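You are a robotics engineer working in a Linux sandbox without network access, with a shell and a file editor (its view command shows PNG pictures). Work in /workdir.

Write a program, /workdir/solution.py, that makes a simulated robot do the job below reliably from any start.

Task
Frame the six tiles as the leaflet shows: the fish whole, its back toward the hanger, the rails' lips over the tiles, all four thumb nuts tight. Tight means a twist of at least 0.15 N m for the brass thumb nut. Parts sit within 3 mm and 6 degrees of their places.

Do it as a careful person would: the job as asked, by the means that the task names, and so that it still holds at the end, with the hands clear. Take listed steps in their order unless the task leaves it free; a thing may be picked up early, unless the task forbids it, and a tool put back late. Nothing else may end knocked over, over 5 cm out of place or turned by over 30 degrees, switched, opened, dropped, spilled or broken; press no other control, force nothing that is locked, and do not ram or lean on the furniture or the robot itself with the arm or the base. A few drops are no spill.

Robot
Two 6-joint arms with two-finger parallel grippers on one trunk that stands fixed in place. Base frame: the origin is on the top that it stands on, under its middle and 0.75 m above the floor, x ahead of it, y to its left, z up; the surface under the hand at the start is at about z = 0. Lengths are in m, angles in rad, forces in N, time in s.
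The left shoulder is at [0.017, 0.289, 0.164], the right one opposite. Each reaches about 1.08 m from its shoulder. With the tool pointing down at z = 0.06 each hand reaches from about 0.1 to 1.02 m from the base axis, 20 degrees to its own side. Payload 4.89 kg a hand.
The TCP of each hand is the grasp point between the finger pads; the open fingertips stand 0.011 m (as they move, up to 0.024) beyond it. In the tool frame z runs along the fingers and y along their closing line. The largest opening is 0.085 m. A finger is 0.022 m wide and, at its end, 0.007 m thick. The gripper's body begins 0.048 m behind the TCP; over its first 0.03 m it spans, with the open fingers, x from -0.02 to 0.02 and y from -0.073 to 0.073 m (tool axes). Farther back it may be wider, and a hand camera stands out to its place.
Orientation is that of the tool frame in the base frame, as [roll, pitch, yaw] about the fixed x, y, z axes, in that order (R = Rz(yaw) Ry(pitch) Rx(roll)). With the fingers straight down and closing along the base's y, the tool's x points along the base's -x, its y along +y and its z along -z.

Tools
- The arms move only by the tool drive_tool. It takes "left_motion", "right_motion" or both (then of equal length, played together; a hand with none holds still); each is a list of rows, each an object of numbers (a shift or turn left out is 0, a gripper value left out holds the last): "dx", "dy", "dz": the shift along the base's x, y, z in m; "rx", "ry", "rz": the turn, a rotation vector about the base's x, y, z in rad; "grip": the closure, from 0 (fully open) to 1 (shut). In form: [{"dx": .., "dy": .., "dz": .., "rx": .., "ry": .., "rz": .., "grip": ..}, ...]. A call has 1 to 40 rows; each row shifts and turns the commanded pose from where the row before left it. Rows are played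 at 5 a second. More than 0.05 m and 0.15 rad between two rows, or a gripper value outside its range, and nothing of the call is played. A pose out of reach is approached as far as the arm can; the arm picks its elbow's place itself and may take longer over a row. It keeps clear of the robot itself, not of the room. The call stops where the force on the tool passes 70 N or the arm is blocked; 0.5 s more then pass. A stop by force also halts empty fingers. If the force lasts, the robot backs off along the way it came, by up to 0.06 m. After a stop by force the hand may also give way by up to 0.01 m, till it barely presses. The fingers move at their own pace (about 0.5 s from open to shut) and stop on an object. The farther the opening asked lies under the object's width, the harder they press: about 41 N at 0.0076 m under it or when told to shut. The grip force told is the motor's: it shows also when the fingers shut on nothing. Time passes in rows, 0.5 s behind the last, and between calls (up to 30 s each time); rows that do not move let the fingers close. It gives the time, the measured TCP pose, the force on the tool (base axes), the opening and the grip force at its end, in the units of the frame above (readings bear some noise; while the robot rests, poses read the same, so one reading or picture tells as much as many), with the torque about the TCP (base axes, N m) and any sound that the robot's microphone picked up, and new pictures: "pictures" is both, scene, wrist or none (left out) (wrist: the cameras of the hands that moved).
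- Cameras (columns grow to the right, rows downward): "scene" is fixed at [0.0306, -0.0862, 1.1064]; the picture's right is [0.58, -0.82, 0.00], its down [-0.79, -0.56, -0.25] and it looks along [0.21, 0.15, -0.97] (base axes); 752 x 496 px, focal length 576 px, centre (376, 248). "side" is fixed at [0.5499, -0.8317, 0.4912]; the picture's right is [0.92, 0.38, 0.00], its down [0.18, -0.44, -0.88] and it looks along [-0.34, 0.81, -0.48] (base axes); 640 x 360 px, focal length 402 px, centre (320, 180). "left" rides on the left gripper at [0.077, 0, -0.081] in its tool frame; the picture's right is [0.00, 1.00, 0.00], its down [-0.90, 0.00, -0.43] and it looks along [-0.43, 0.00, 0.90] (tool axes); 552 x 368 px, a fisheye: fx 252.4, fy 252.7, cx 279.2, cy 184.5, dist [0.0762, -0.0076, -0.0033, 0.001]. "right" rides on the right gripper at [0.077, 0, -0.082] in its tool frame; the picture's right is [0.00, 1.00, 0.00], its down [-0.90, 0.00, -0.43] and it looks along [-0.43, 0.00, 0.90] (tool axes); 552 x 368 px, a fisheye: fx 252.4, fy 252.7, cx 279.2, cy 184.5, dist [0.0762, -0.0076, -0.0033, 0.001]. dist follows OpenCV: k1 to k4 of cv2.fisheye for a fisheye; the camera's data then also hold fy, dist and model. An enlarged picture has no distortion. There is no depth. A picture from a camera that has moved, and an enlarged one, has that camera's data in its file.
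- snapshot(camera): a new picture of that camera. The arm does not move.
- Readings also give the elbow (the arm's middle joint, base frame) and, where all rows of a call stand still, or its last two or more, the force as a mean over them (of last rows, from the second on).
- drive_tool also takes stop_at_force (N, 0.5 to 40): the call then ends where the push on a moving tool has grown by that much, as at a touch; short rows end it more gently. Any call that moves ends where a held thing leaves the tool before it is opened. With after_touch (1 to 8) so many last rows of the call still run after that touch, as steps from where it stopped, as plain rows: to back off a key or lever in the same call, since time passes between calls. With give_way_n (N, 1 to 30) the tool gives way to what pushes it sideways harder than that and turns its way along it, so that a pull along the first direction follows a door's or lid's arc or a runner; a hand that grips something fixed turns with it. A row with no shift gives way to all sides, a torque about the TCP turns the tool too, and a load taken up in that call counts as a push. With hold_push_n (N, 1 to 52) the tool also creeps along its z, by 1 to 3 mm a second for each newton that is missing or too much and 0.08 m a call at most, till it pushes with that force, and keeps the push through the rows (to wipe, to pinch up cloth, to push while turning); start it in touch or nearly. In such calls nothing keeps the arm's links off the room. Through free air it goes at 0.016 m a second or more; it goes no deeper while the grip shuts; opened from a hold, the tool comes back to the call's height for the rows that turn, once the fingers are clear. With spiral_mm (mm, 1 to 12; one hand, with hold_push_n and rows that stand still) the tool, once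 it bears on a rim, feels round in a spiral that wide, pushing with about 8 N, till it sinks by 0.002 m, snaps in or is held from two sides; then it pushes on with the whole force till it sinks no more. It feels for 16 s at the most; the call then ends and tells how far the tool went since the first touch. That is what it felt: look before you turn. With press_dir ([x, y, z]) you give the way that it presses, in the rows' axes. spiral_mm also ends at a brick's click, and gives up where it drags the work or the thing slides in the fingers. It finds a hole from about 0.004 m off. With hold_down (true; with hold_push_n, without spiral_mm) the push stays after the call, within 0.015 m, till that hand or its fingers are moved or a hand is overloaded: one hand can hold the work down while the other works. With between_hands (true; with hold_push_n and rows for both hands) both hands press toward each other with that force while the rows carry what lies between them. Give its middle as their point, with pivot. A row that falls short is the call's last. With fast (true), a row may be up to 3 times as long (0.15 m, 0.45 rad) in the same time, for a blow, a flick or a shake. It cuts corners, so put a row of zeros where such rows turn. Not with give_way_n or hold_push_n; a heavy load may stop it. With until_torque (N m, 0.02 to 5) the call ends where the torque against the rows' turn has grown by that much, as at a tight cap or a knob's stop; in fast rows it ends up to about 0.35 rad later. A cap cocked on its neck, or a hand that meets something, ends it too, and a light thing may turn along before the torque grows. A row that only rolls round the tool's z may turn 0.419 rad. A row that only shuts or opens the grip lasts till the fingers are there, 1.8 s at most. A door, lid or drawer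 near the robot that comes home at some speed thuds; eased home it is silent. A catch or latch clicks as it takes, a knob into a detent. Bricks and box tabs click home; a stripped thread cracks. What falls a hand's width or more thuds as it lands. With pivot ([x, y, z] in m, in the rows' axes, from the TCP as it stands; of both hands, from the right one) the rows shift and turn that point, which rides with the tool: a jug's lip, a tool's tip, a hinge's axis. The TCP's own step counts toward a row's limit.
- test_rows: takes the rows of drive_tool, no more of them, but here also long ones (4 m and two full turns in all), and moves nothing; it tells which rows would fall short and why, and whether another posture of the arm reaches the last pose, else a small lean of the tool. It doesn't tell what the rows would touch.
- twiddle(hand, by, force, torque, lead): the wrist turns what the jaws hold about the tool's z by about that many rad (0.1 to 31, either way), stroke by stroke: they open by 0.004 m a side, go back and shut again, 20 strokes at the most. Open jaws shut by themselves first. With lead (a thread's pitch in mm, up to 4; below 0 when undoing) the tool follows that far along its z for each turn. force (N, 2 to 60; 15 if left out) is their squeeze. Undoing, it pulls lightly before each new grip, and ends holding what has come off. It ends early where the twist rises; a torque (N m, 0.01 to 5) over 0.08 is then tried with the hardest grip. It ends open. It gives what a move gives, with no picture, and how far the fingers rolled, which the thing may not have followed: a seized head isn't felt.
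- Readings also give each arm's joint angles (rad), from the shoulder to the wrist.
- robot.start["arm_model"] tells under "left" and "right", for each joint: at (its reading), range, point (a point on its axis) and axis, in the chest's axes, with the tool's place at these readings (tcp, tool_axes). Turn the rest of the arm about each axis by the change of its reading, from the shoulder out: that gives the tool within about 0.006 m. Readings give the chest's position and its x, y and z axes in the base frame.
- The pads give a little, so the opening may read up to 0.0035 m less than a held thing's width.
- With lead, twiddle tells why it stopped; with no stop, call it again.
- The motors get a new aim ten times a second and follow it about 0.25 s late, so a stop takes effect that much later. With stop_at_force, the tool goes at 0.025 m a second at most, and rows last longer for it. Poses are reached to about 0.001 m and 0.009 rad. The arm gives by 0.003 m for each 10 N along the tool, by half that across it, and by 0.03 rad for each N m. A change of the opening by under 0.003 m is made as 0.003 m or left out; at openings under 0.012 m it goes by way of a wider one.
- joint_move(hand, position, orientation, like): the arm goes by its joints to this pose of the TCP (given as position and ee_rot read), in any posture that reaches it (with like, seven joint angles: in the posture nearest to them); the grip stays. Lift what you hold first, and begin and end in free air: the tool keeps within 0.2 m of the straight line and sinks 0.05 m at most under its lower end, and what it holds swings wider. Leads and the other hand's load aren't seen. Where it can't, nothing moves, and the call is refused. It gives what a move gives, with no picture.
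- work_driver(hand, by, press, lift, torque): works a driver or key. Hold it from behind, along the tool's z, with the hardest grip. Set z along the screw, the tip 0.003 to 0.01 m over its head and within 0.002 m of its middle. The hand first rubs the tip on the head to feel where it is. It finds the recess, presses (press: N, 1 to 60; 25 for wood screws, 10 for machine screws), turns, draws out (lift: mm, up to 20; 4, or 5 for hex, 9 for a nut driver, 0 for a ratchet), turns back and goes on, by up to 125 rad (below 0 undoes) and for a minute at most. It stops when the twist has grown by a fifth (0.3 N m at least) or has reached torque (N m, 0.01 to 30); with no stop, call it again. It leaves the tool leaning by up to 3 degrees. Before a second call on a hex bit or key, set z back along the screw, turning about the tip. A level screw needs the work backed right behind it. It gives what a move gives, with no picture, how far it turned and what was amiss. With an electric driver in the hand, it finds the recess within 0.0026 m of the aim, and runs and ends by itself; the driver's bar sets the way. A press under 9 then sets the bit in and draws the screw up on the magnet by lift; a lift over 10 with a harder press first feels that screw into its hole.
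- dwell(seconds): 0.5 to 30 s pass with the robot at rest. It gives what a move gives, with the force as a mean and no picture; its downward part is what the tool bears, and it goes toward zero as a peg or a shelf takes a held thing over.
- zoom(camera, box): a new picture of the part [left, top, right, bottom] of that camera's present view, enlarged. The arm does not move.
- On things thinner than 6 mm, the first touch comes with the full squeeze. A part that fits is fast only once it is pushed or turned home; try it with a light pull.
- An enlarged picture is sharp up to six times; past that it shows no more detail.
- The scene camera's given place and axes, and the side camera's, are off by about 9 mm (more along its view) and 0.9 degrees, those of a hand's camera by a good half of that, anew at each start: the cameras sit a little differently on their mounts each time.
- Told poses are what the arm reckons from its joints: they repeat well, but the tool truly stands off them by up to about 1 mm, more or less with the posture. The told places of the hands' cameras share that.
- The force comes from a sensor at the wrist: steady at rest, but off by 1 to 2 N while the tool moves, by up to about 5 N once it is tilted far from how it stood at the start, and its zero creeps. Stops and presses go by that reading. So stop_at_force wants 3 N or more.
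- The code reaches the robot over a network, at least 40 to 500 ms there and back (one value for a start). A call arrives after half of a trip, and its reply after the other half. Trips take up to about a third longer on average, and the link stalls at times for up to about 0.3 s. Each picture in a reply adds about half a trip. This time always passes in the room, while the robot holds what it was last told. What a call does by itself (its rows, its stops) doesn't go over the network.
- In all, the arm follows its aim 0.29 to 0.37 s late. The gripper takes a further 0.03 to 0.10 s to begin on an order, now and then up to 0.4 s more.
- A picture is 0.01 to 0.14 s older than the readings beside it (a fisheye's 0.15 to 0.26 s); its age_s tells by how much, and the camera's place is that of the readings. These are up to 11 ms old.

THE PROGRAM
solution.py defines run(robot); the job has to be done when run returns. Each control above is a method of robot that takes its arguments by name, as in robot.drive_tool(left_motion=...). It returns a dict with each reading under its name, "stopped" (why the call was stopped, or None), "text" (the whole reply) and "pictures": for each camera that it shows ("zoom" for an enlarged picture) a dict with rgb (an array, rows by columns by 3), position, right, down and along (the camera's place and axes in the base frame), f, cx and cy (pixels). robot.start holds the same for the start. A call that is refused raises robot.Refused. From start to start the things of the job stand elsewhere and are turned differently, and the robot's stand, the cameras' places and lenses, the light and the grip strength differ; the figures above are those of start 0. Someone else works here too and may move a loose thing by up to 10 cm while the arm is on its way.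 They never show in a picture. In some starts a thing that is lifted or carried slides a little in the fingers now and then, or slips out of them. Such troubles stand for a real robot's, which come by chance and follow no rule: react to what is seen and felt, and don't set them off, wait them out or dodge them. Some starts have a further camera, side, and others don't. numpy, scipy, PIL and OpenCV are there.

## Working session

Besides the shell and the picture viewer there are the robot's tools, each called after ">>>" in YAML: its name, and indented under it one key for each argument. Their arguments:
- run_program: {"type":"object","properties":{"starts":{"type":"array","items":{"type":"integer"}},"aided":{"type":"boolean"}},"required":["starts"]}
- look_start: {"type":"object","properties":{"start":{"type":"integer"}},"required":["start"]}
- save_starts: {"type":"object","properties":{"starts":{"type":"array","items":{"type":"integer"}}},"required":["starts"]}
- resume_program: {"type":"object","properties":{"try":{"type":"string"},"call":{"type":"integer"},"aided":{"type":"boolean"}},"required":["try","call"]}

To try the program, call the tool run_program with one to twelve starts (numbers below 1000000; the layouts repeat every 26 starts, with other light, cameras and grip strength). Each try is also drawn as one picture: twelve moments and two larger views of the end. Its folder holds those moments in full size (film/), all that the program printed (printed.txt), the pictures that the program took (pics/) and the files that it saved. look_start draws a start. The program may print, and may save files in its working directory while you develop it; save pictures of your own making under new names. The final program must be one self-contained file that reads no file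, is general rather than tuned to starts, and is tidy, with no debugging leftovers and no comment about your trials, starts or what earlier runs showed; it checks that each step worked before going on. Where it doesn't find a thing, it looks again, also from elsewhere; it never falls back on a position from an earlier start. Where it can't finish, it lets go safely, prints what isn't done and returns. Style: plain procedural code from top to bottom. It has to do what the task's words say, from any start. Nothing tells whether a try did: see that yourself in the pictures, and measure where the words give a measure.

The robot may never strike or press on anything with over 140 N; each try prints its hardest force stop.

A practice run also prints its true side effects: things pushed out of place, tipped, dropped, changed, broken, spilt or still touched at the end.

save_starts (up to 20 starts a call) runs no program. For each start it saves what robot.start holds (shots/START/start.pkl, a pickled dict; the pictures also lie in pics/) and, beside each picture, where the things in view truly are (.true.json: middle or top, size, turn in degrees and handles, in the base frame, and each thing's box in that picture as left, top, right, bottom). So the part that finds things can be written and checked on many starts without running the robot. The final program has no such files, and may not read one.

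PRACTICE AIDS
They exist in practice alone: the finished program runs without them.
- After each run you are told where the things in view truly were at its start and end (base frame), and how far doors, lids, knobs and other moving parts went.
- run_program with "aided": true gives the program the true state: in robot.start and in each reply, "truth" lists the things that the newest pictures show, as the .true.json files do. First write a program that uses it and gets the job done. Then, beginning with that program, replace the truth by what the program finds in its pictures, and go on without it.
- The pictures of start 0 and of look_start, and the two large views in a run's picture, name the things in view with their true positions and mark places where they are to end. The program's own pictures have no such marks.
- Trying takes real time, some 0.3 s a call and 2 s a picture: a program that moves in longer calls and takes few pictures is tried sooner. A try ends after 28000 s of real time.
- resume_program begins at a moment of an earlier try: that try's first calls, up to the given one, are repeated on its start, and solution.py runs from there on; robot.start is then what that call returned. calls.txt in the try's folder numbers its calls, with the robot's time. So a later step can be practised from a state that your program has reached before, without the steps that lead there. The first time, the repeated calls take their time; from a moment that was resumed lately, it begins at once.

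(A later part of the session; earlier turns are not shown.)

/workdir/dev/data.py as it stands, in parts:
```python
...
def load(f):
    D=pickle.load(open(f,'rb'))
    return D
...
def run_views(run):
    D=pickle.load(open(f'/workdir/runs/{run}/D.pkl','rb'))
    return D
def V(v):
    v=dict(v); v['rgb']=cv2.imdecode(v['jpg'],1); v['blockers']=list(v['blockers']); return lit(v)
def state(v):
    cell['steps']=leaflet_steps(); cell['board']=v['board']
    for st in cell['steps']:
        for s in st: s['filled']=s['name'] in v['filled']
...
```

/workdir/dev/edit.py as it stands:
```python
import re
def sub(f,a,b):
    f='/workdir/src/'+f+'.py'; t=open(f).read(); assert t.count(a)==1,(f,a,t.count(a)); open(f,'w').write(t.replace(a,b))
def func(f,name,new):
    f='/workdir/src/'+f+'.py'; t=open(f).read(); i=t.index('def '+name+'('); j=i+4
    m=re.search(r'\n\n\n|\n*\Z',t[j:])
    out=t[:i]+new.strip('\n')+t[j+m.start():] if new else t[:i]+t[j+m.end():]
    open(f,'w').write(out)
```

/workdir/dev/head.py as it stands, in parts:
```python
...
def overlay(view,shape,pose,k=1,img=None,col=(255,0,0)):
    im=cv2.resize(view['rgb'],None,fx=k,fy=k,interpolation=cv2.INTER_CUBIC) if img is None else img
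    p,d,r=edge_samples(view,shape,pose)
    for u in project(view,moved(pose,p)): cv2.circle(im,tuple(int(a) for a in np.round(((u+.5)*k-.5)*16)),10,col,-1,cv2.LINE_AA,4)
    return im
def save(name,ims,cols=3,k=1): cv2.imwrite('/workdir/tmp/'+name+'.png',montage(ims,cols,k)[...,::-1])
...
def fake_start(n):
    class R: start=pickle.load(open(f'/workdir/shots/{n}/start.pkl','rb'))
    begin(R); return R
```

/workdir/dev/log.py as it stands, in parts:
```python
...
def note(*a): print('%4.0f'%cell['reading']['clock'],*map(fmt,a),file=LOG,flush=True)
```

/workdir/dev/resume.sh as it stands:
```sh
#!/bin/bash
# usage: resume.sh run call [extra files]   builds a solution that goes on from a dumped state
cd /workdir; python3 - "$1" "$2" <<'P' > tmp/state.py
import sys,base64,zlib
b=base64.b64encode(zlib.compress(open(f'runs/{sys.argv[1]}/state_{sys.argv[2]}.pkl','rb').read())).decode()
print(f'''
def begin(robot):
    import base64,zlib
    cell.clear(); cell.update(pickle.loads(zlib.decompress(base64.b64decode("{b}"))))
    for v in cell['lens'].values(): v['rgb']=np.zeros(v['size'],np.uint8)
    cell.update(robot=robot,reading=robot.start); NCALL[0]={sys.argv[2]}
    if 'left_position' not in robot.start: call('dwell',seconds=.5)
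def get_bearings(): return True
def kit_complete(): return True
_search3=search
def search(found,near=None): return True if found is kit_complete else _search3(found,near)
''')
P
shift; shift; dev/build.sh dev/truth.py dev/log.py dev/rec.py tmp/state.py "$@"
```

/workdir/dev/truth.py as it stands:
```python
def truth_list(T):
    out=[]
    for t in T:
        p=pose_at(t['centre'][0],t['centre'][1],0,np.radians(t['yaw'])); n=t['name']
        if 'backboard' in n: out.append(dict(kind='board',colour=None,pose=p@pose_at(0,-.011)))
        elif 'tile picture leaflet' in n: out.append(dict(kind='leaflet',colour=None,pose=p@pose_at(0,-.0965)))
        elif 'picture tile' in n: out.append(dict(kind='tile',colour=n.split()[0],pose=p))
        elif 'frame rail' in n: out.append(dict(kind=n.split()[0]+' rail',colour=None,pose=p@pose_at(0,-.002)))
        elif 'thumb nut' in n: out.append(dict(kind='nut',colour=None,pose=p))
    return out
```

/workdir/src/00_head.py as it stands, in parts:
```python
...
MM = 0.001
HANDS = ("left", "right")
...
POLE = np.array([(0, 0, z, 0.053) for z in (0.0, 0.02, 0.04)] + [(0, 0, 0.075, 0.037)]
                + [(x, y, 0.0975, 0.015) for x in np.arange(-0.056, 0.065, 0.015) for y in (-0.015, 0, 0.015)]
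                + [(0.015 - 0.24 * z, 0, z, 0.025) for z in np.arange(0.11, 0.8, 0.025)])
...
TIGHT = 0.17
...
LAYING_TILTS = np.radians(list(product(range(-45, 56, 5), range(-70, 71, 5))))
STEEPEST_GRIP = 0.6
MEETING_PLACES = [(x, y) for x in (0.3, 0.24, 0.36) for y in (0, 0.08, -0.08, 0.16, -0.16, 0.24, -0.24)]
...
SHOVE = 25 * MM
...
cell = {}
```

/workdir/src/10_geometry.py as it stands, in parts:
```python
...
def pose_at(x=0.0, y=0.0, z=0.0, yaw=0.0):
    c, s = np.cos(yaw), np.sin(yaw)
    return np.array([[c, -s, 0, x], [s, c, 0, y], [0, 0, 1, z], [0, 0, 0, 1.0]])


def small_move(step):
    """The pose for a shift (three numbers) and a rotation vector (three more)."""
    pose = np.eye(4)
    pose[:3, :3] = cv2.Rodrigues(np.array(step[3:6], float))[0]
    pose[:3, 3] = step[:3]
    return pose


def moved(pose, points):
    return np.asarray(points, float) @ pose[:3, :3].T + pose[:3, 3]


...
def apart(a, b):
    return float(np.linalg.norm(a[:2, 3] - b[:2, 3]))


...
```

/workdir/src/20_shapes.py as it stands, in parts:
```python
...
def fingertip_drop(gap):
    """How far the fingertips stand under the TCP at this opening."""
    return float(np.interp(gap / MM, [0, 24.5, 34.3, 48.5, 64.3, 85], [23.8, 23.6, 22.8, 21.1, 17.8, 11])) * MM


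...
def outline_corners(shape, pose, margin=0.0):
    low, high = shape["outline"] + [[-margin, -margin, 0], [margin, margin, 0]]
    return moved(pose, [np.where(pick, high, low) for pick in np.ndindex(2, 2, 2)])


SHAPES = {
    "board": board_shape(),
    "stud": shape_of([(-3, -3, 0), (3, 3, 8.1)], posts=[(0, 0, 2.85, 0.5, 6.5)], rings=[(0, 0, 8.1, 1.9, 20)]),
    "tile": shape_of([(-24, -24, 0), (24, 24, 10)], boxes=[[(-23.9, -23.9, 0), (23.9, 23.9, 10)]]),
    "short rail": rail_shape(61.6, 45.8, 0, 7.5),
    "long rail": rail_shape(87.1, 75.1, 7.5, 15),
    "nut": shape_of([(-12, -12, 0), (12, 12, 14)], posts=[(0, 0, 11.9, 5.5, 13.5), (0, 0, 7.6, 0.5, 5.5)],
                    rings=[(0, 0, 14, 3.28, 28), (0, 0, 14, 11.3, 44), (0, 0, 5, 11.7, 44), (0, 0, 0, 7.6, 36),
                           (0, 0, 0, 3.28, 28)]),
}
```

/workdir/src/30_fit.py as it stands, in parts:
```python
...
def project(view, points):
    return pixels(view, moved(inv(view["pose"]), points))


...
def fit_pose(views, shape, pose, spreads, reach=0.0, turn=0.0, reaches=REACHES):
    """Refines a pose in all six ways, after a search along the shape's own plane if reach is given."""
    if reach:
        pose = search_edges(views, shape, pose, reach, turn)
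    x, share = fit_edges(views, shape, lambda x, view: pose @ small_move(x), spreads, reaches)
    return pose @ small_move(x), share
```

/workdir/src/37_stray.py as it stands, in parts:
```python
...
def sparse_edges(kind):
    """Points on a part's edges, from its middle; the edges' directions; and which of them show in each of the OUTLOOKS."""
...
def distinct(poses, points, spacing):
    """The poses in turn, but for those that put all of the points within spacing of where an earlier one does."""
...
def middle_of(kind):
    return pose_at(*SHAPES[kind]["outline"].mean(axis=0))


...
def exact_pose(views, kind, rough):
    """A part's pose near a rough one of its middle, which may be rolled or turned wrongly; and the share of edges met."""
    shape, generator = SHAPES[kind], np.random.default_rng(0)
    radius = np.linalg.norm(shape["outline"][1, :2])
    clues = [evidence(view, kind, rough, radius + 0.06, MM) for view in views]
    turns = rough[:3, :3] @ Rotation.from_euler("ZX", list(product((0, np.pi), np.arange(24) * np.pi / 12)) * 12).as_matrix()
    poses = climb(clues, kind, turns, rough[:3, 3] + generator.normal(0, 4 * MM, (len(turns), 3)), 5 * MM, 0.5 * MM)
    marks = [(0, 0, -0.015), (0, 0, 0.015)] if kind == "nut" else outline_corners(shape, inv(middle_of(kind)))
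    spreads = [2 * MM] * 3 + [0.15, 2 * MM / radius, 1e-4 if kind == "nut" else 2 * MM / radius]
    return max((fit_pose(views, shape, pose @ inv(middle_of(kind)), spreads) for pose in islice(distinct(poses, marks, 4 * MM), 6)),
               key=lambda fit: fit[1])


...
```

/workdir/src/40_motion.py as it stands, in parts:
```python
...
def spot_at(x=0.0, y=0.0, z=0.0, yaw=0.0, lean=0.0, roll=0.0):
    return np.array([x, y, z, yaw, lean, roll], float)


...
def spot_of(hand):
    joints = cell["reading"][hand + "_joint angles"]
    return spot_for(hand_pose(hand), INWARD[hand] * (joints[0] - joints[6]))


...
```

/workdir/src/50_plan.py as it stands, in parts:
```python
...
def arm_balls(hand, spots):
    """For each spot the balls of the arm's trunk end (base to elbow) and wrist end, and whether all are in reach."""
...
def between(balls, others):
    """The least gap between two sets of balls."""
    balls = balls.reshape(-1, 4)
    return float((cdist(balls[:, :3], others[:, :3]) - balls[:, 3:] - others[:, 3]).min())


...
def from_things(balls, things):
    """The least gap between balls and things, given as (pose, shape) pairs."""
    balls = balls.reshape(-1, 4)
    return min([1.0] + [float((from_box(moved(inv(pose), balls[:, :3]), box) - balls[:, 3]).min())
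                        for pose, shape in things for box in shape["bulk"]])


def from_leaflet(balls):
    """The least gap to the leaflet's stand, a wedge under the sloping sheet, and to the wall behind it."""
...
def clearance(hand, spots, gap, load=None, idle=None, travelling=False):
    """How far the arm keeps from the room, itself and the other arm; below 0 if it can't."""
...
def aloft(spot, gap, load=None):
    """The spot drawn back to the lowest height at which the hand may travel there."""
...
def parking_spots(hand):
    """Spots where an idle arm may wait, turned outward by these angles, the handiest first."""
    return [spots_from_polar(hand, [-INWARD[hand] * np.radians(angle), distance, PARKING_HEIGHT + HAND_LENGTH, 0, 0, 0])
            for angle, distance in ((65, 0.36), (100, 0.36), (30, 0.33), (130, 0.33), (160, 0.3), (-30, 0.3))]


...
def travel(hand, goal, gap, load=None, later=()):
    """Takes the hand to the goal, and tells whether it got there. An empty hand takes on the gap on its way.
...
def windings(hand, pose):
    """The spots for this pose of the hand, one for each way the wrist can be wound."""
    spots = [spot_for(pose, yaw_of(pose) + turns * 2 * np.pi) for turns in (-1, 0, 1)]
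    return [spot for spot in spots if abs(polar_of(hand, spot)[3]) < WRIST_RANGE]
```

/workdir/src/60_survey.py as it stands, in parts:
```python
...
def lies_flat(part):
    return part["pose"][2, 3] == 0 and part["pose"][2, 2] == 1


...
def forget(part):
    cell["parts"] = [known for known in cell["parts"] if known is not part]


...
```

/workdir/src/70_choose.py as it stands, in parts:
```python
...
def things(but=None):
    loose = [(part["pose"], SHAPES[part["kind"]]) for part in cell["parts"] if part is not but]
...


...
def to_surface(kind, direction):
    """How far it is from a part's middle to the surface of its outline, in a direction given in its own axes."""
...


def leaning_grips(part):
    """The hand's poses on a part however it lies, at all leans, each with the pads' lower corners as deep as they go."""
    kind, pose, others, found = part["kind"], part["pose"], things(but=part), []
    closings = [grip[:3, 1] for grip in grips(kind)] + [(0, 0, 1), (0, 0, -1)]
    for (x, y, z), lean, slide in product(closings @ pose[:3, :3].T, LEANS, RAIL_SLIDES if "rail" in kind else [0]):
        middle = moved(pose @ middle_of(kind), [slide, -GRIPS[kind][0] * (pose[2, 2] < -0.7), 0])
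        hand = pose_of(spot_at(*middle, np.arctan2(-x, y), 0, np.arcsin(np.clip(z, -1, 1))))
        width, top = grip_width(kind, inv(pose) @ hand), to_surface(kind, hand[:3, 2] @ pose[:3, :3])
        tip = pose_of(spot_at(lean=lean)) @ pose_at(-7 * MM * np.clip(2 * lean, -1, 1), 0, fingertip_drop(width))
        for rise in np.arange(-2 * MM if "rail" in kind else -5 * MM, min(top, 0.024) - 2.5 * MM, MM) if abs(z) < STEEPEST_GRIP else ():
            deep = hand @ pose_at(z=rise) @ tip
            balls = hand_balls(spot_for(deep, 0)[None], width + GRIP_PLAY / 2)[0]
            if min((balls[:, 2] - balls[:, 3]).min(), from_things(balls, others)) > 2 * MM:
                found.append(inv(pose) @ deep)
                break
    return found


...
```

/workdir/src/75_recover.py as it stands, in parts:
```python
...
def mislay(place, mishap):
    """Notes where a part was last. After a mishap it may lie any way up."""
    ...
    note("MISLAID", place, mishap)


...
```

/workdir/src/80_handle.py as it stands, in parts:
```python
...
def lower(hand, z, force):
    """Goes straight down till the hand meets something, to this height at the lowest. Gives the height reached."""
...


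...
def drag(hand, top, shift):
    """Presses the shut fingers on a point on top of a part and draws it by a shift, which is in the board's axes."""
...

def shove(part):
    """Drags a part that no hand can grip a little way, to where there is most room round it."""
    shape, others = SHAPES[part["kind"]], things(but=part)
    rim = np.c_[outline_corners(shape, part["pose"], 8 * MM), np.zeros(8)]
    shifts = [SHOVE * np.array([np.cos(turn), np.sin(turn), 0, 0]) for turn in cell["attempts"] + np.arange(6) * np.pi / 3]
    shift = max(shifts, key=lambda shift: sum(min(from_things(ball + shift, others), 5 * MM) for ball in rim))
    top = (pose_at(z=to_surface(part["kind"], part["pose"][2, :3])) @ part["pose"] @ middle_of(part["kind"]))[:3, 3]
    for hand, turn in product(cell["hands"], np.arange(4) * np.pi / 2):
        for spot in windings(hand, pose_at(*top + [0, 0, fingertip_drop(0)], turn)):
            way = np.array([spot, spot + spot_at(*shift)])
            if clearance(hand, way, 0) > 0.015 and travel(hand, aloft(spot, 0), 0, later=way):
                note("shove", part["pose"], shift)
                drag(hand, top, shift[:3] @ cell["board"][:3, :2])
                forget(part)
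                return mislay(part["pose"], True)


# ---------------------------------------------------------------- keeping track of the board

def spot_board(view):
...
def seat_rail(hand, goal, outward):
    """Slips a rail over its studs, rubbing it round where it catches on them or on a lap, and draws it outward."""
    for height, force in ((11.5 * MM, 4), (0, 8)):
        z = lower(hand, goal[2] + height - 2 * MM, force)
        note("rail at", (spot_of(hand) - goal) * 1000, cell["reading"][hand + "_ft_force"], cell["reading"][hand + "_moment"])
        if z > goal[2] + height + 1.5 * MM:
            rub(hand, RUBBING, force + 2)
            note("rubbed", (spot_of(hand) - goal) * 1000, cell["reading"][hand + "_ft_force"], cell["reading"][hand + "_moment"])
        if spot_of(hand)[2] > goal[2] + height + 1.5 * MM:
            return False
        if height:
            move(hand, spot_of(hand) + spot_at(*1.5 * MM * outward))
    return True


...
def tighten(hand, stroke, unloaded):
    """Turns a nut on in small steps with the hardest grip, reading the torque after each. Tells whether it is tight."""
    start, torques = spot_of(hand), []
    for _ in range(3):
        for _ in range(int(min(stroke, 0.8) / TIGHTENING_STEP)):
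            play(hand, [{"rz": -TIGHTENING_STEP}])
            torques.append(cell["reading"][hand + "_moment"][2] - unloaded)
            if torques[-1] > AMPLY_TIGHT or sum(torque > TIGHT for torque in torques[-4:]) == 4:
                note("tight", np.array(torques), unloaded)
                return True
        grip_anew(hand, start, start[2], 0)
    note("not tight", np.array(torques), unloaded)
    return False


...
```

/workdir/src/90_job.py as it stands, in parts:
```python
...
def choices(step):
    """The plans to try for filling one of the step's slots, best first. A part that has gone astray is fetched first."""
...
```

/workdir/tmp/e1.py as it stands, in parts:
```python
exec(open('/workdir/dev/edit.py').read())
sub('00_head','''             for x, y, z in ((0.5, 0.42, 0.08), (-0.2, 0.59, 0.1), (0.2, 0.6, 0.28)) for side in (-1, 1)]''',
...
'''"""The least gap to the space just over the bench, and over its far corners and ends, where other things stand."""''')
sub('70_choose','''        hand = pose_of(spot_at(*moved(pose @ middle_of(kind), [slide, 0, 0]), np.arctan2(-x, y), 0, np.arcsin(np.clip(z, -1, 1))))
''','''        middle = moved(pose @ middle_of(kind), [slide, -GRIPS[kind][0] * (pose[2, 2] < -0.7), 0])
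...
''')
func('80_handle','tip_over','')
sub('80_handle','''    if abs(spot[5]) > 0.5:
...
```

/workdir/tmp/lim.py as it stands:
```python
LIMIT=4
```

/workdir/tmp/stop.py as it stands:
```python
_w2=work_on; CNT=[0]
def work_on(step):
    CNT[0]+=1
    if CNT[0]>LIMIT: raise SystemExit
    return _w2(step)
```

View /workdir/runs/033_start21/film.png

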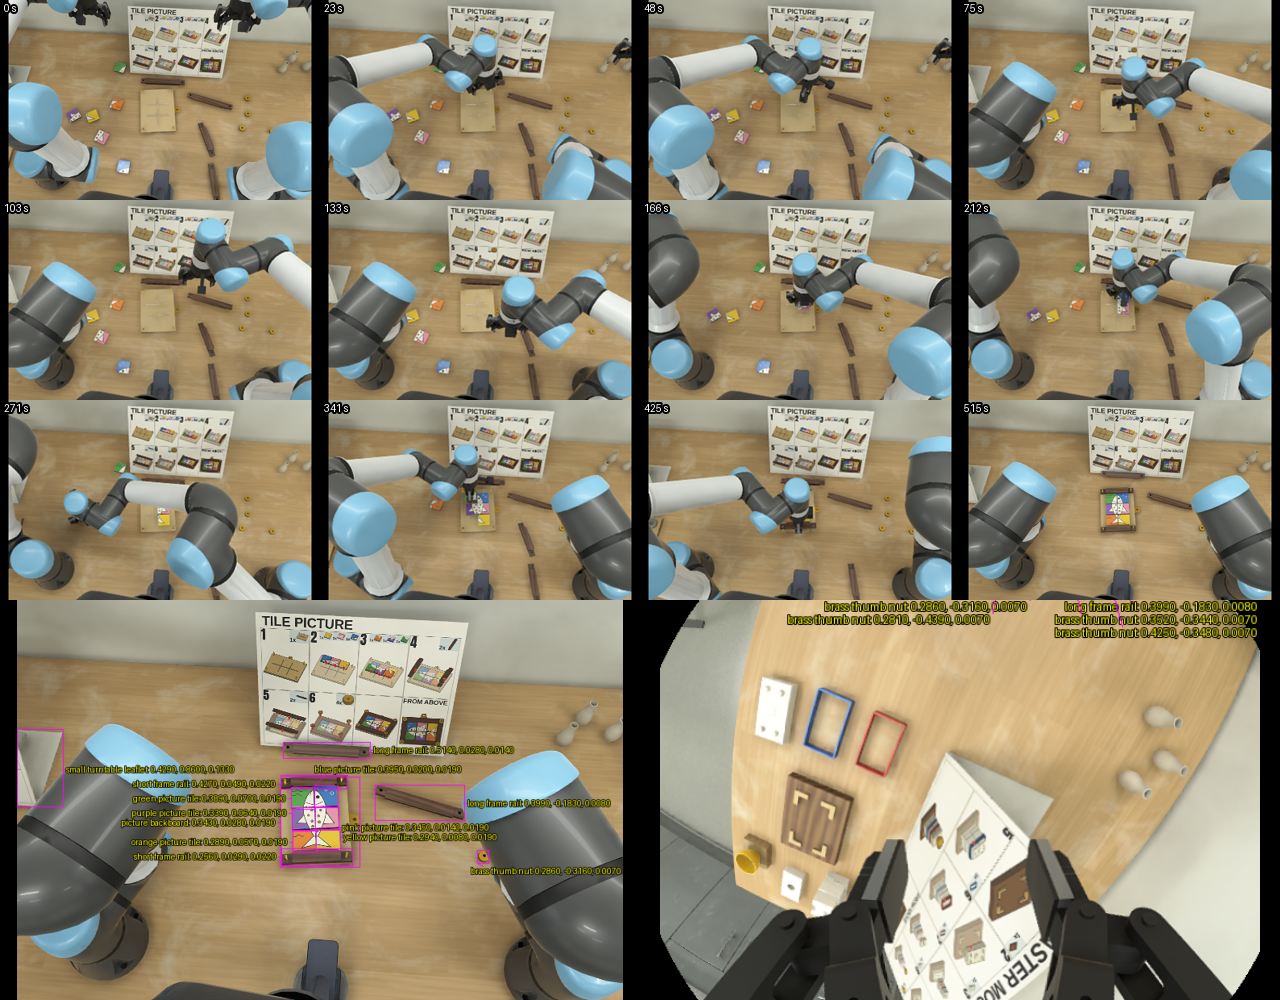

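```bash
cd /workdir; cat > tmp/a1.py <<'EOF'
exec(open('/workdir/dev/data.py').read())
D=run_views('033_start21'); S=pickle.load(open('runs/033_start21/state_316.pkl','rb'))
p=[q for q in S['parts'] if not lies_flat(q)][0]
print(np.round(S['leaflet'],3)); print(np.round(p['pose'],3))
ims=[]
for v in D[-4:]:
    v=V(v); im=overlay(v,SHAPES['long rail'],p['pose'])
    for u in project(v,moved(S['leaflet'],[(x,y*.145,y*.265) for x in np.arange(-.21,.21,.005) for y in (0,.1)])): cv2.circle(im,tuple(int(a) for a in u),1,(0,0,255),-1)
    ims.append(im)
save('a1',ims,2)
EOF
python3 tmp/a1.py; grep -h "close on" runs/0[23]*_start*/log.txt | awk '{print $NF}' | head -0; for d in runs/02[2-9]_start* runs/033*; do [ -f $d/log.txt ] && echo $d $(grep "close on" $d/log.txt | head -1 | awk '{print $NF}'); done
```

```text
[[-0.008  1.     0.     0.526]
 [-1.    -0.008  0.    -0.038]
 [ 0.     0.     1.     0.   ]
 [ 0.     0.     0.     1.   ]]
[[-0.001 -0.785  0.62   0.51 ]
 [-1.     0.001 -0.     0.029]
 [-0.    -0.62  -0.785  0.021]
 [ 0.     0.     0.     1.   ]]
runs/022_start5 30.8
runs/022_start7 36.1
runs/023_start5 30.5
runs/024_start5 31.1
runs/025_start11 37.7
runs/025_start9 25.5
runs/026_start12 40.3
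runs/026_start14 28.8
runs/027_start21 41.5
runs/027_start3 24.9
runs/028_start21 41.6
runs/029_start21 42
runs/033_start10 33.1
runs/033_start20 24.5
runs/033_start21 41.5
runs/033_start3 24.1
```

View /workdir/tmp/a1.png

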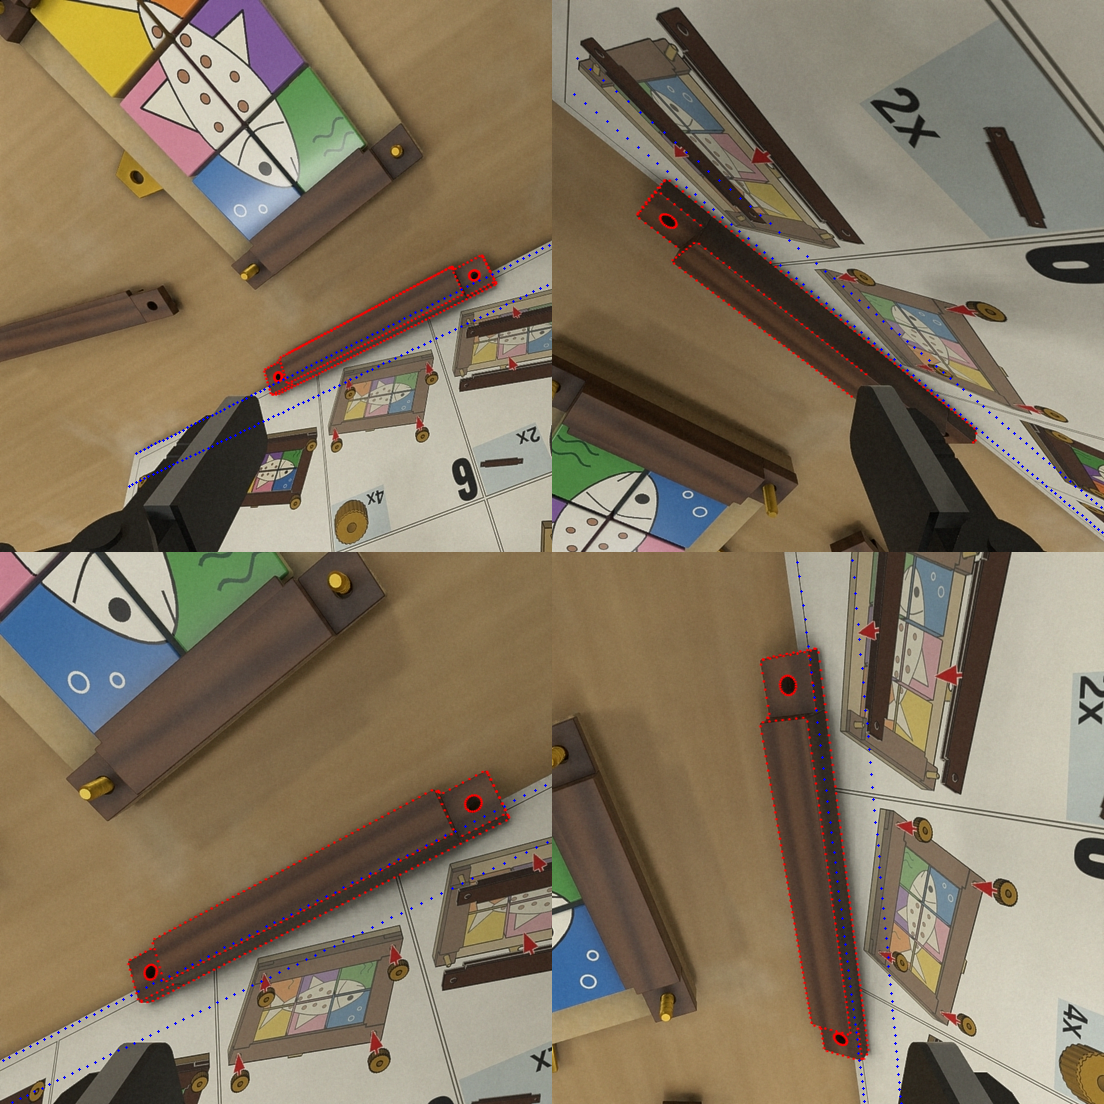

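```bash
cd /workdir; cat > tmp/a2.py <<'EOF'
exec(open('/workdir/dev/data.py').read())
D=run_views('033_start10'); vs=[V(v) for v in D if 490<v['t']<505 and 'examine' in v['by']+['x'] or (490<v['t']<505)]
print([(round(v['t']),v['by']) for v in vs]); vs=vs[-3:]
print([ (t['centre'],t['tilt']) for t in vs[-1]['truth'] if 'nut' in t['name']])
import glob
S=pickle.load(open(sorted(glob.glob('runs/033_start10/state_*.pkl'),key=lambda f:abs(int(f.split('_')[-1][:-4])-330))[0],'rb')); cell.update(S); state(vs[0]); cell['parts']=[p for p in cell['parts'] if apart(p['pose'],pose_at(.26,-.22))>.02]
p,s=exact_pose(vs,'nut',pose_at(.2577,-.2207,.007)); print(np.round(p,4),s)
q=p@small_move([0,0,.019,np.pi,0,0]); q,s2=fit_pose(vs,SHAPES['nut'],q,[2*MM]*3+[.15,.12,1e-4]); print(np.round(q,4),s2)
save('a2',[overlay(v,SHAPES['nut'],x) for x in (p,q) for v in vs],3)
EOF
python3 tmp/a2.py
```

```text
[(492, ['close_views', 'examine', 'make_sure']), (498, ['close_views', 'examine', 'make_sure']), (504, ['close_views', 'examine', 'make_sure'])]
[([0.324, -0.185, 0.007], 0), ([0.206, -0.322, 0.007], 0), ([0.326, -0.358, 0.007], 0), ([0.259, -0.223, 0.007], 180)]
[[ 0.988  -0.1545 -0.      0.2602]
 [ 0.1544  0.9879  0.0142 -0.2226]
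 [-0.0022 -0.0141  0.9999 -0.0039]
 [ 0.      0.      0.      1.    ]] 0.7655192020573656
[[ 0.9876  0.1546  0.0263  0.26  ]
 [ 0.1547 -0.988  -0.0026 -0.2225]
 [ 0.0256  0.0067 -0.9997  0.0138]
 [ 0.      0.      0.      1.    ]] 0.650121112715558
```

View /workdir/tmp/a2.png

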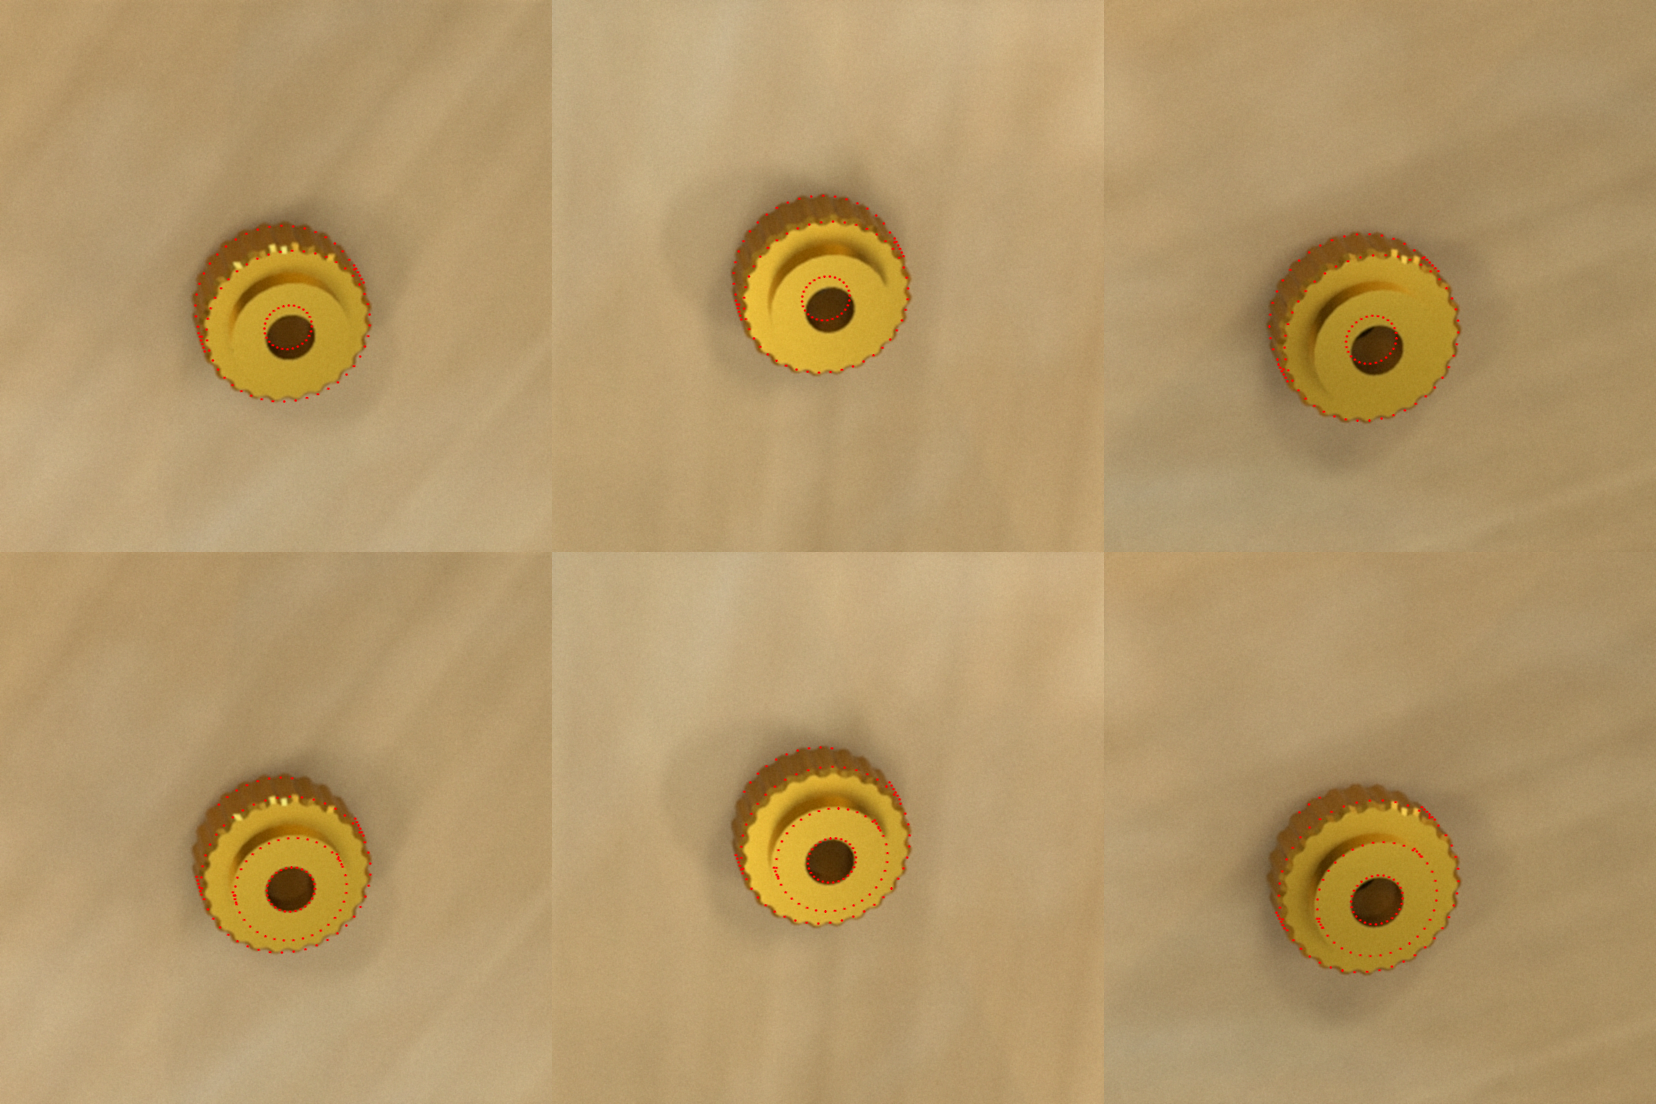

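```bash
cd /workdir; cat > tmp/e2.py <<'EOF'
exec(open('/workdir/dev/edit.py').read())
sub('20_shapes','''posts=[(0, 0, 11.9, 5.5, 13.5), (0, 0, 7.6, 0.5, 5.5)],
                    rings=[(0, 0, 14, 3.28, 28), (0, 0, 14, 11.3, 44), (0, 0, 5, 11.7, 44), (0, 0, 0, 7.6, 36),
                           (0, 0, 0, 3.28, 28)]),''','''posts=[(0, 0, 11.9, 5, 13.5), (0, 0, 7.6, 0.5, 5)],
                    rings=[(0, 0, 14, 3.28, 48), (0, 0, 14, 11.3, 44), (0, 0, 4.4, 11.6, 44), (0, 0, 0, 7.6, 20),
                           (0, 0, 0, 3.28, 48)]),''')
sub('37_stray','''    return max((fit_pose(views, shape, pose @ inv(middle_of(kind)), spreads) for pose in islice(distinct(poses, marks, 4 * MM), 6)),
               key=lambda fit: fit[1])''','''    fits = [fit_pose(views, shape, pose @ inv(middle_of(kind)), spreads) for pose in islice(distinct(poses, marks, 4 * MM), 6)]
    sunk = [-moved(pose @ middle_of(kind), sparse_edges(kind)[0])[:, 2].min() for pose, _ in fits]
    return fits[np.argmax([share - 100 * max(0, depth - 2 * MM) for (_, share), depth in zip(fits, sunk)])]''')
sub('00_head','STEEPEST_GRIP = 0.6','STEEPEST_GRIP = 0.72')
sub('70_choose','from_things(balls, others)) > 2 * MM:','from_things(balls, others), from_leaflet(balls)) > 2 * MM:')
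func('80_handle','shove','''
def shove(part):
    """Drags a part that no hand can grip a little way, to where there is most room round it."""
    kind, others = part["kind"], things(but=part)
    rim = np.c_[outline_corners(SHAPES[kind], part["pose"], 8 * MM), np.zeros(8)]
    shifts = [SHOVE * np.array([np.cos(turn), np.sin(turn), 0, 0]) for turn in cell["attempts"] + np.arange(8) * np.pi / 4]
    shift = max(shifts, key=lambda shift: sum(min(from_things(ball + shift, others), from_leaflet(ball + shift), 5 * MM)
                                              for ball in rim) + 0.2 * min(between(rim + shift, POLE), 0.06))
    top = (pose_at(*0.15 * shift[:2], to_surface(kind, part["pose"][2, :3])) @ part["pose"] @ middle_of(kind))[:3, 3]
    ways = [(hand, np.array([spot, spot + spot_at(*shift)])) for hand in cell["hands"] for turn in np.arange(12) * np.pi / 6
            for spot in windings(hand, pose_at(*top + [0, 0, fingertip_drop(0)], turn))]
    for hand, way in sorted(ways, key=lambda way: -clearance(*way, 0))[:6]:
        if clearance(hand, way, 0) > 3 * MM and travel(hand, aloft(way[0], 0), 0, later=way):
            note("shove", part["pose"], shift)
            drag(hand, top, shift[:3] @ cell["board"][:3, :2])
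            break
    forget(part)
    mislay(part["pose"], True)
''')
sub('80_handle','''    for height, force in ((11.5 * MM, 4), (0, 8)):
        z = lower(hand, goal[2] + height - 2 * MM, force)''','''    for aim, enough, force in ((9.5 * MM, 13 * MM, 4), (-2 * MM, 3.5 * MM, 8)):
        z = lower(hand, goal[2] + aim, force)''')
sub('80_handle','''        if z > goal[2] + height + 1.5 * MM:''','''        if z > goal[2] + enough:''')
sub('80_handle','''        if spot_of(hand)[2] > goal[2] + height + 1.5 * MM:
            return False
        if height:''','''        if spot_of(hand)[2] > goal[2] + enough:
            return False
        if aim > 0:''')
sub('80_handle','sum(torque > TIGHT for torque in torques[-4:]) == 4','sum(torque > TIGHT for torque in torques) == 4')
EOF
python3 tmp/e2.py; python3 tmp/a2.py; grep -h "rail at\|rubbed" runs/0[23]*/log.txt | awk '{gsub(/[\[\],]/,""); if ($2=="rail") print $6; else print "R" $5}' | tr '\n' ' '
```

```text
[(492, ['close_views', 'examine', 'make_sure']), (498, ['close_views', 'examine', 'make_sure']), (504, ['close_views', 'examine', 'make_sure'])]
[([0.324, -0.185, 0.007], 0), ([0.206, -0.322, 0.007], 0), ([0.326, -0.358, 0.007], 0), ([0.259, -0.223, 0.007], 180)]
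[[-0.9938 -0.1115 -0.0026  0.2602]
 [-0.1115  0.9937 -0.0083 -0.2224]
 [ 0.0035 -0.0079 -1.      0.0139]
 [ 0.      0.      0.      1.    ]] 0.7679053764906618
[[-9.938e-01  1.115e-01  6.000e-04  2.602e-01]
 [-1.115e-01 -9.937e-01  1.360e-02 -2.226e-01]
 [ 2.100e-03  1.340e-02  9.999e-01 -4.100e-03]
 [ 0.000e+00  0.000e+00  0.000e+00  1.000e+00]] 0.724012678087968
Rat Rat Rat Rat Rat Rat Rat Rat Rat Rat Rat Rat Rat Rat Rat Rat Rat Rat Rat Rat Rat Rat Rat Rat Rat Rat Rat Rat Rat Rat Rat Rat Rat Rat Rat Rat Rat Rat Rat Rat Rat Rat Rat Rat Rat Rat Rat Rat Rat 14.82 R1.72 -0.28 Rat Rat 15.716 R0.216 0.116 Rat Rat 8.757 3.357 R3.257 18.053 R2.653 0.353 Rat Rat 14.222 R0.622 0.222 Rat Rrail Rat Rrail Rrail Rrail Rrail Rrail Rrail Rrail Rrail Rrail Rrail Rrail Rrail Rrail Rrail Rrail Rrail Rat 8.776 -0.224 Rat Rrail Rat Rrail Rrail Rat 21.162 R0.562 0.462 Rat Rrail Rat Rrail Rrail Rrail Rrail Rrail Rrail Rrail Rrail Rrail Rrail Rrail Rrail Rrail Rrail Rrail Rrail Rrail Rrail Rrail Rrail Rrail Rrail Rrail Rat 10.069 1.069 Rat Rrail Rat 10.414 0.414 Rat Rrail Rat 9.226 0.926 Rat Rrail Rat 9.569 0.869 Rat Rrail Rat 9.354 0.854 Rat Rrail Rat 9.369 0.569 Rat Rrail Rat 9.531 -0.669 Rat Rrail Rat 23.552 R2.152 2.052 R2.052 24.405 R2.405 2.305 R2.105 11.426 10.526 R1.826 11.013 9.613 R4.613 23.342 R2.842 2.842 R2.542 Rrail Rat 9.265 0.665 Rat Rrail Rrail Rat 9.433 1.133 Rat Rrail Rat 15.989 R1.489 1.489 Rat Rrail Rat 11.581 4.081 R0.881 Rat Rrail Rat 9.3 0.9 Rat Rrail Rat 10.045 0.445 Rat Rrail Rat Rrail Rrail Rrail Rrail Rrail Rrail Rrail Rrail Rrail Rrail Rrail Rrail Rrail Rrail Rrail Rrail Rrail Rrail Rrail Rrail Rrail Rrail Rrail Rrail Rrail Rrail Rrail Rrail Rrail Rrail Rat 9.132 0.732 Rat Rrail Rat 9.311 0.511 Rat Rrail Rat 15.045 R6.745 -0.255 Rat Rrail Rat 14.252 R-0.148 -0.448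 Rat 
```

```bash
cd /workdir; echo "LIMIT=7" > tmp/lim.py; dev/resume.sh 033_start21 316 tmp/stop.py tmp/lim.py
```

```text
(no output)
```

>>> resume_program:
  try: "033_start21"
  call: 316
  aided: true

```text
start 21: the program ran to its end; ended at 710 s after 89 calls; force stops 0; side effects: none; picture: runs/034_start21/film.png
truly, at the start (base frame, m): picture backboard middle [0.343, 0.028, 0.019], turned -173.0 degrees; blue picture tile middle [0.093, 0.152, 0.005], turned -95.0 degrees; pink picture tile middle [0.206, 0.258, 0.005], turned 160.0 degrees; yellow picture tile middle [0.295, 0.314, 0.005], turned -152.0 degrees; green picture tile middle [0.545, 0.23, 0.005], turned 169.0 degrees; purple picture tile middle [0.294, 0.395, 0.005], turned 128.0 degrees; orange picture tile middle [0.358, 0.218, 0.005], turned -13.0 degrees; short frame rail middle [0.231, -0.173, 0.008], turned -159.0 degrees; long frame rail middle [0.484, 0.027, 0.008], turned -89.0 degrees; short frame rail middle [0.059, -0.198, 0.008], turned 10.0 degrees; long frame rail middle [0.399, -0.183, 0.008], turned 76.0 degrees; brass thumb nut middle [0.286, -0.316, 0.007], turned -108.0 degrees; brass thumb nut middle [0.352, -0.344, 0.007], turned -131.0 degrees; brass thumb nut middle [0.281, -0.439, 0.007], turned 6.0 degrees; brass thumb nut middle [0.425, -0.348, 0.007], turned -107.0 degrees; tile picture leaflet middle [0.619, -0.03, 0.133], turned -90.0 degrees
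truly, at the end (base frame, m): picture backboard middle [0.35, 0.042, 0.019], turned -180.0 degrees; blue picture tile middle [0.4, 0.028, 0.019], turned -180.0 degrees; pink picture tile middle [0.35, 0.027, 0.019], turned -179.0 degrees; yellow picture tile middle [0.298, 0.025, 0.019], turned -179.0 degrees; green picture tile middle [0.4, 0.078, 0.019], turned -180.0 degrees; purple picture tile middle [0.349, 0.078, 0.019], turned -180.0 degrees; orange picture tile middle [0.299, 0.078, 0.019], turned -180.0 degrees; short frame rail middle [0.264, 0.052, 0.022], turned -90.0 degrees; long frame rail middle [0.382, 0.233, 0.008], turned -175.0 degrees; short frame rail middle [0.435, 0.053, 0.022], turned 90.0 degrees; long frame rail middle [0.399, -0.183, 0.008], turned 76.0 degrees; brass thumb nut middle [0.286, -0.316, 0.007], turned -108.0 degrees; brass thumb nut middle [0.352, -0.344, 0.007], turned -131.0 degrees; brass thumb nut middle [0.281, -0.439, 0.007], turned 6.0 degrees; brass thumb nut middle [0.425, -0.348, 0.007], turned -107.0 degrees; tile picture leaflet middle [0.619, -0.03, 0.133], turned -90.0 degrees
gave up
```

```bash
cd /workdir; cut -c1-200 runs/034_start21/log.txt | grep -v " board \| load "
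```

```text
 503 STATE 316 long rail at the back real 199
 503 plan detour right [0.501, -0.023, 0.033, 2.124, -0.588, -0.84] [0.395, 0.221, 0.058, 2.324, -0.0, -1.222] 0.303 None
 520 close on right [0.784, -0.387, 0.316, 3.129, 1.328, 2.845] 0.0221 41.9
 529 STOP stopped in row 3 (right hand): the arm was blocked (forearm on something outside); the commanded pose is now the measured one
 532 STOP stopped in row 7 (right hand): the arm was blocked (forearm on something outside); the commanded pose is now the measured one
 532 set down [397.8, 248.4, 81.2, -89.3, 74.3, -73.7] True 39.7
 534 MISLAID [397.8, 248.4, 81.2, -89.3, 74.3, -73.7] True
 534 STATE 328 long rail at the back real 217
 572 examine long rail None [427.1, 232.1, 7.5, 0.0, 0.0, -84.8] [428.6, 230.4, 14.9, -132.4, 121.0, -1.2] 0.796
 572 STATE 345 long rail at the back real 236
 572 plan detour left [0.428, 0.23, 0.029, 1.661, 0.0, -0.018] [0.379, 0.251, 0.034, 0.092, -0.0, -0.873] 1 None
 590 close on left [0.073, 0.14, 0.179, -1.501, -2.0, -2.085] 0.0221 41.8
 602 set down [380.7, 240.7, 20.9, -7.3, 160.9, -75.2] True -3.58
 605 MISLAID [380.7, 240.7, 20.9, -7.3, 160.9, -75.2] True
 605 STATE 357 long rail at the back real 252
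 624 examine long rail None [378.1, 228.2, 7.5, 0.0, 0.0, 5.2] [380.8, 230.3, 15.6, 8.2, -179.7, -0.8] 0.694
 624 STATE 369 long rail at the back real 264
 624 plan detour left [0.381, 0.23, 0.03, 0.091, -0.0, 0.009] [0.379, 0.311, 0.034, 0.092, -0.0, -0.873] 1 None
 635 close on left [-0.169, 0.35, -0.008, 1.852, -2.0, -3.456] 0.0221 42
 642 set down [380.9, 230.3, 16.7, -8.3, 179.8, 0.5] True -2.88
 645 MISLAID [380.9, 230.3, 16.7, -8.3, 179.8, 0.5] True
 645 STATE 378 long rail at the back real 273
 684 examine long rail None [384.7, 228.9, 7.5, 0.0, 0.0, 5.3] [380.9, 230.5, 15.1, 8.2, -179.8, -1.4] 0.829
 684 STATE 394 long rail at the back real 292
 684 plan detour left [0.381, 0.23, 0.029, 0.091, -0.0, 0.015] [0.379, 0.311, 0.034, 0.091, -0.0, -0.873] 1 None
 700 close on left [0.681, 0.135, -0.251, -0.314, 2.0, -1.466] 0.0221 41.4
 707 set down [381.9, 231.1, 14.6, 8.1, -179.8, -1.2] True -4.98
 709 MISLAID [381.9, 231.1, 14.6, 8.1, -179.8, -1.2] True
```

```bash
cd /workdir; cat > dev/st.py <<'EOF'
exec(open('/workdir/dev/data.py').read())
note=lambda *a:None
def load_state(run,n):
    fake_start(0); S=pickle.load(open(f'/workdir/runs/{run}/state_{n}.pkl','rb')); S.pop('lens'); cell.update(S)
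    step=[st for st in cell['steps'] if not all(s['done'] for s in st)][0]
    return step
at={h:parking_spots(h)[0] for h in HANDS}; spot_of=lambda h:at[h]; gap_of=lambda h:0.03
def deg(s): return np.round(np.asarray(s)*[1000,1000,1000,57.3,57.3,57.3]).tolist()
EOF
cat > tmp/a3.py <<'EOF'
exec(open('/workdir/dev/st.py').read())
s=spot_at(.395,.221,.085,2.324,0,-1.222); t,w,r=arm_balls('right',s[None]); print(np.round(w[0][-10:],3))
step=load_state('034_start21',369)
_m=meeting; _l=laying_spot
def meeting(k,g):
    t=time.time(); r=_m(k,g); print('meeting',r and {h:deg(s) for h,s in r.items()},round(time.time()-t,2)); return r
def laying_spot(*a):
    r=_l(*a); print('lay',a[0],None if r is None else deg(r)); return r
t=time.time(); C=choices(step); print(time.time()-t)
for p in C[:8]: print(p['hand'],bool(p['meeting']),deg(p['pick']),deg(p['put']),p['cost'])
EOF
OMP_NUM_THREADS=1 python3 tmp/a3.py | cut -c1-200 | head -90
```

```text
[[ 0.332 -0.047  0.074  0.043]
 [ 0.302 -0.026  0.074  0.043]
 [ 0.271 -0.005  0.074  0.043]
 [ 0.24   0.016  0.074  0.043]
 [ 0.209  0.037  0.074  0.043]
 [ 0.204  0.029  0.051  0.043]
 [ 0.211  0.038  0.08   0.043]
 [ 0.217  0.047  0.109  0.043]
 [ 0.223  0.056  0.138  0.043]
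 [ 0.229  0.065  0.168  0.043]]
lay left [379.0, 311.0, 34.0, 5.0, -0.0, -50.0]
lay left [391.0, 271.0, 34.0, 95.0, -0.0, 50.0]
lay right [369.0, 269.0, 34.0, 95.0, -0.0, -50.0]
lay right [369.0, 269.0, 34.0, -85.0, -0.0, 50.0]
lay left [407.0, 341.0, 37.0, 18.0, -5.0, -55.0]
lay left [391.0, 273.0, 37.0, 108.0, 5.0, 55.0]
lay right [369.0, 267.0, 37.0, 108.0, -5.0, -55.0]
lay right [369.0, 267.0, 37.0, -72.0, 5.0, 55.0]
lay left [351.0, 192.0, 37.0, -7.0, 5.0, -55.0]
lay right None
lay right None
lay left [357.0, 309.0, 34.0, 5.0, -0.0, -50.0]
1.573885202407837
left False [381.0, 230.0, 30.0, 5.0, -0.0, 1.0] [379.0, 311.0, 34.0, 5.0, -0.0, -50.0] 7.065965871387141
left False [381.0, 230.0, 30.0, -175.0, 0.0, -1.0] [391.0, 271.0, 34.0, 95.0, -0.0, 50.0] 7.065965871387141
right False [381.0, 230.0, 30.0, 5.0, -0.0, 1.0] [369.0, 269.0, 34.0, 95.0, -0.0, -50.0] 7.065965871387141
right False [381.0, 230.0, 30.0, 185.0, 0.0, -1.0] [369.0, 269.0, 34.0, -85.0, -0.0, 50.0] 7.065965871387141
left False [378.0, 230.0, 30.0, 5.0, -15.0, 1.0] [407.0, 341.0, 37.0, 18.0, -5.0, -55.0] 7.376386839229768
left False [378.0, 230.0, 30.0, -175.0, 15.0, -1.0] [391.0, 273.0, 37.0, 108.0, 5.0, 55.0] 7.376386839229768
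right False [378.0, 230.0, 30.0, 5.0, -15.0, 1.0] [369.0, 267.0, 37.0, 108.0, -5.0, -55.0] 7.376386839229768
right False [378.0, 230.0, 30.0, 185.0, 15.0, -1.0] [369.0, 267.0, 37.0, -72.0, 5.0, 55.0] 7.376386839229768
```

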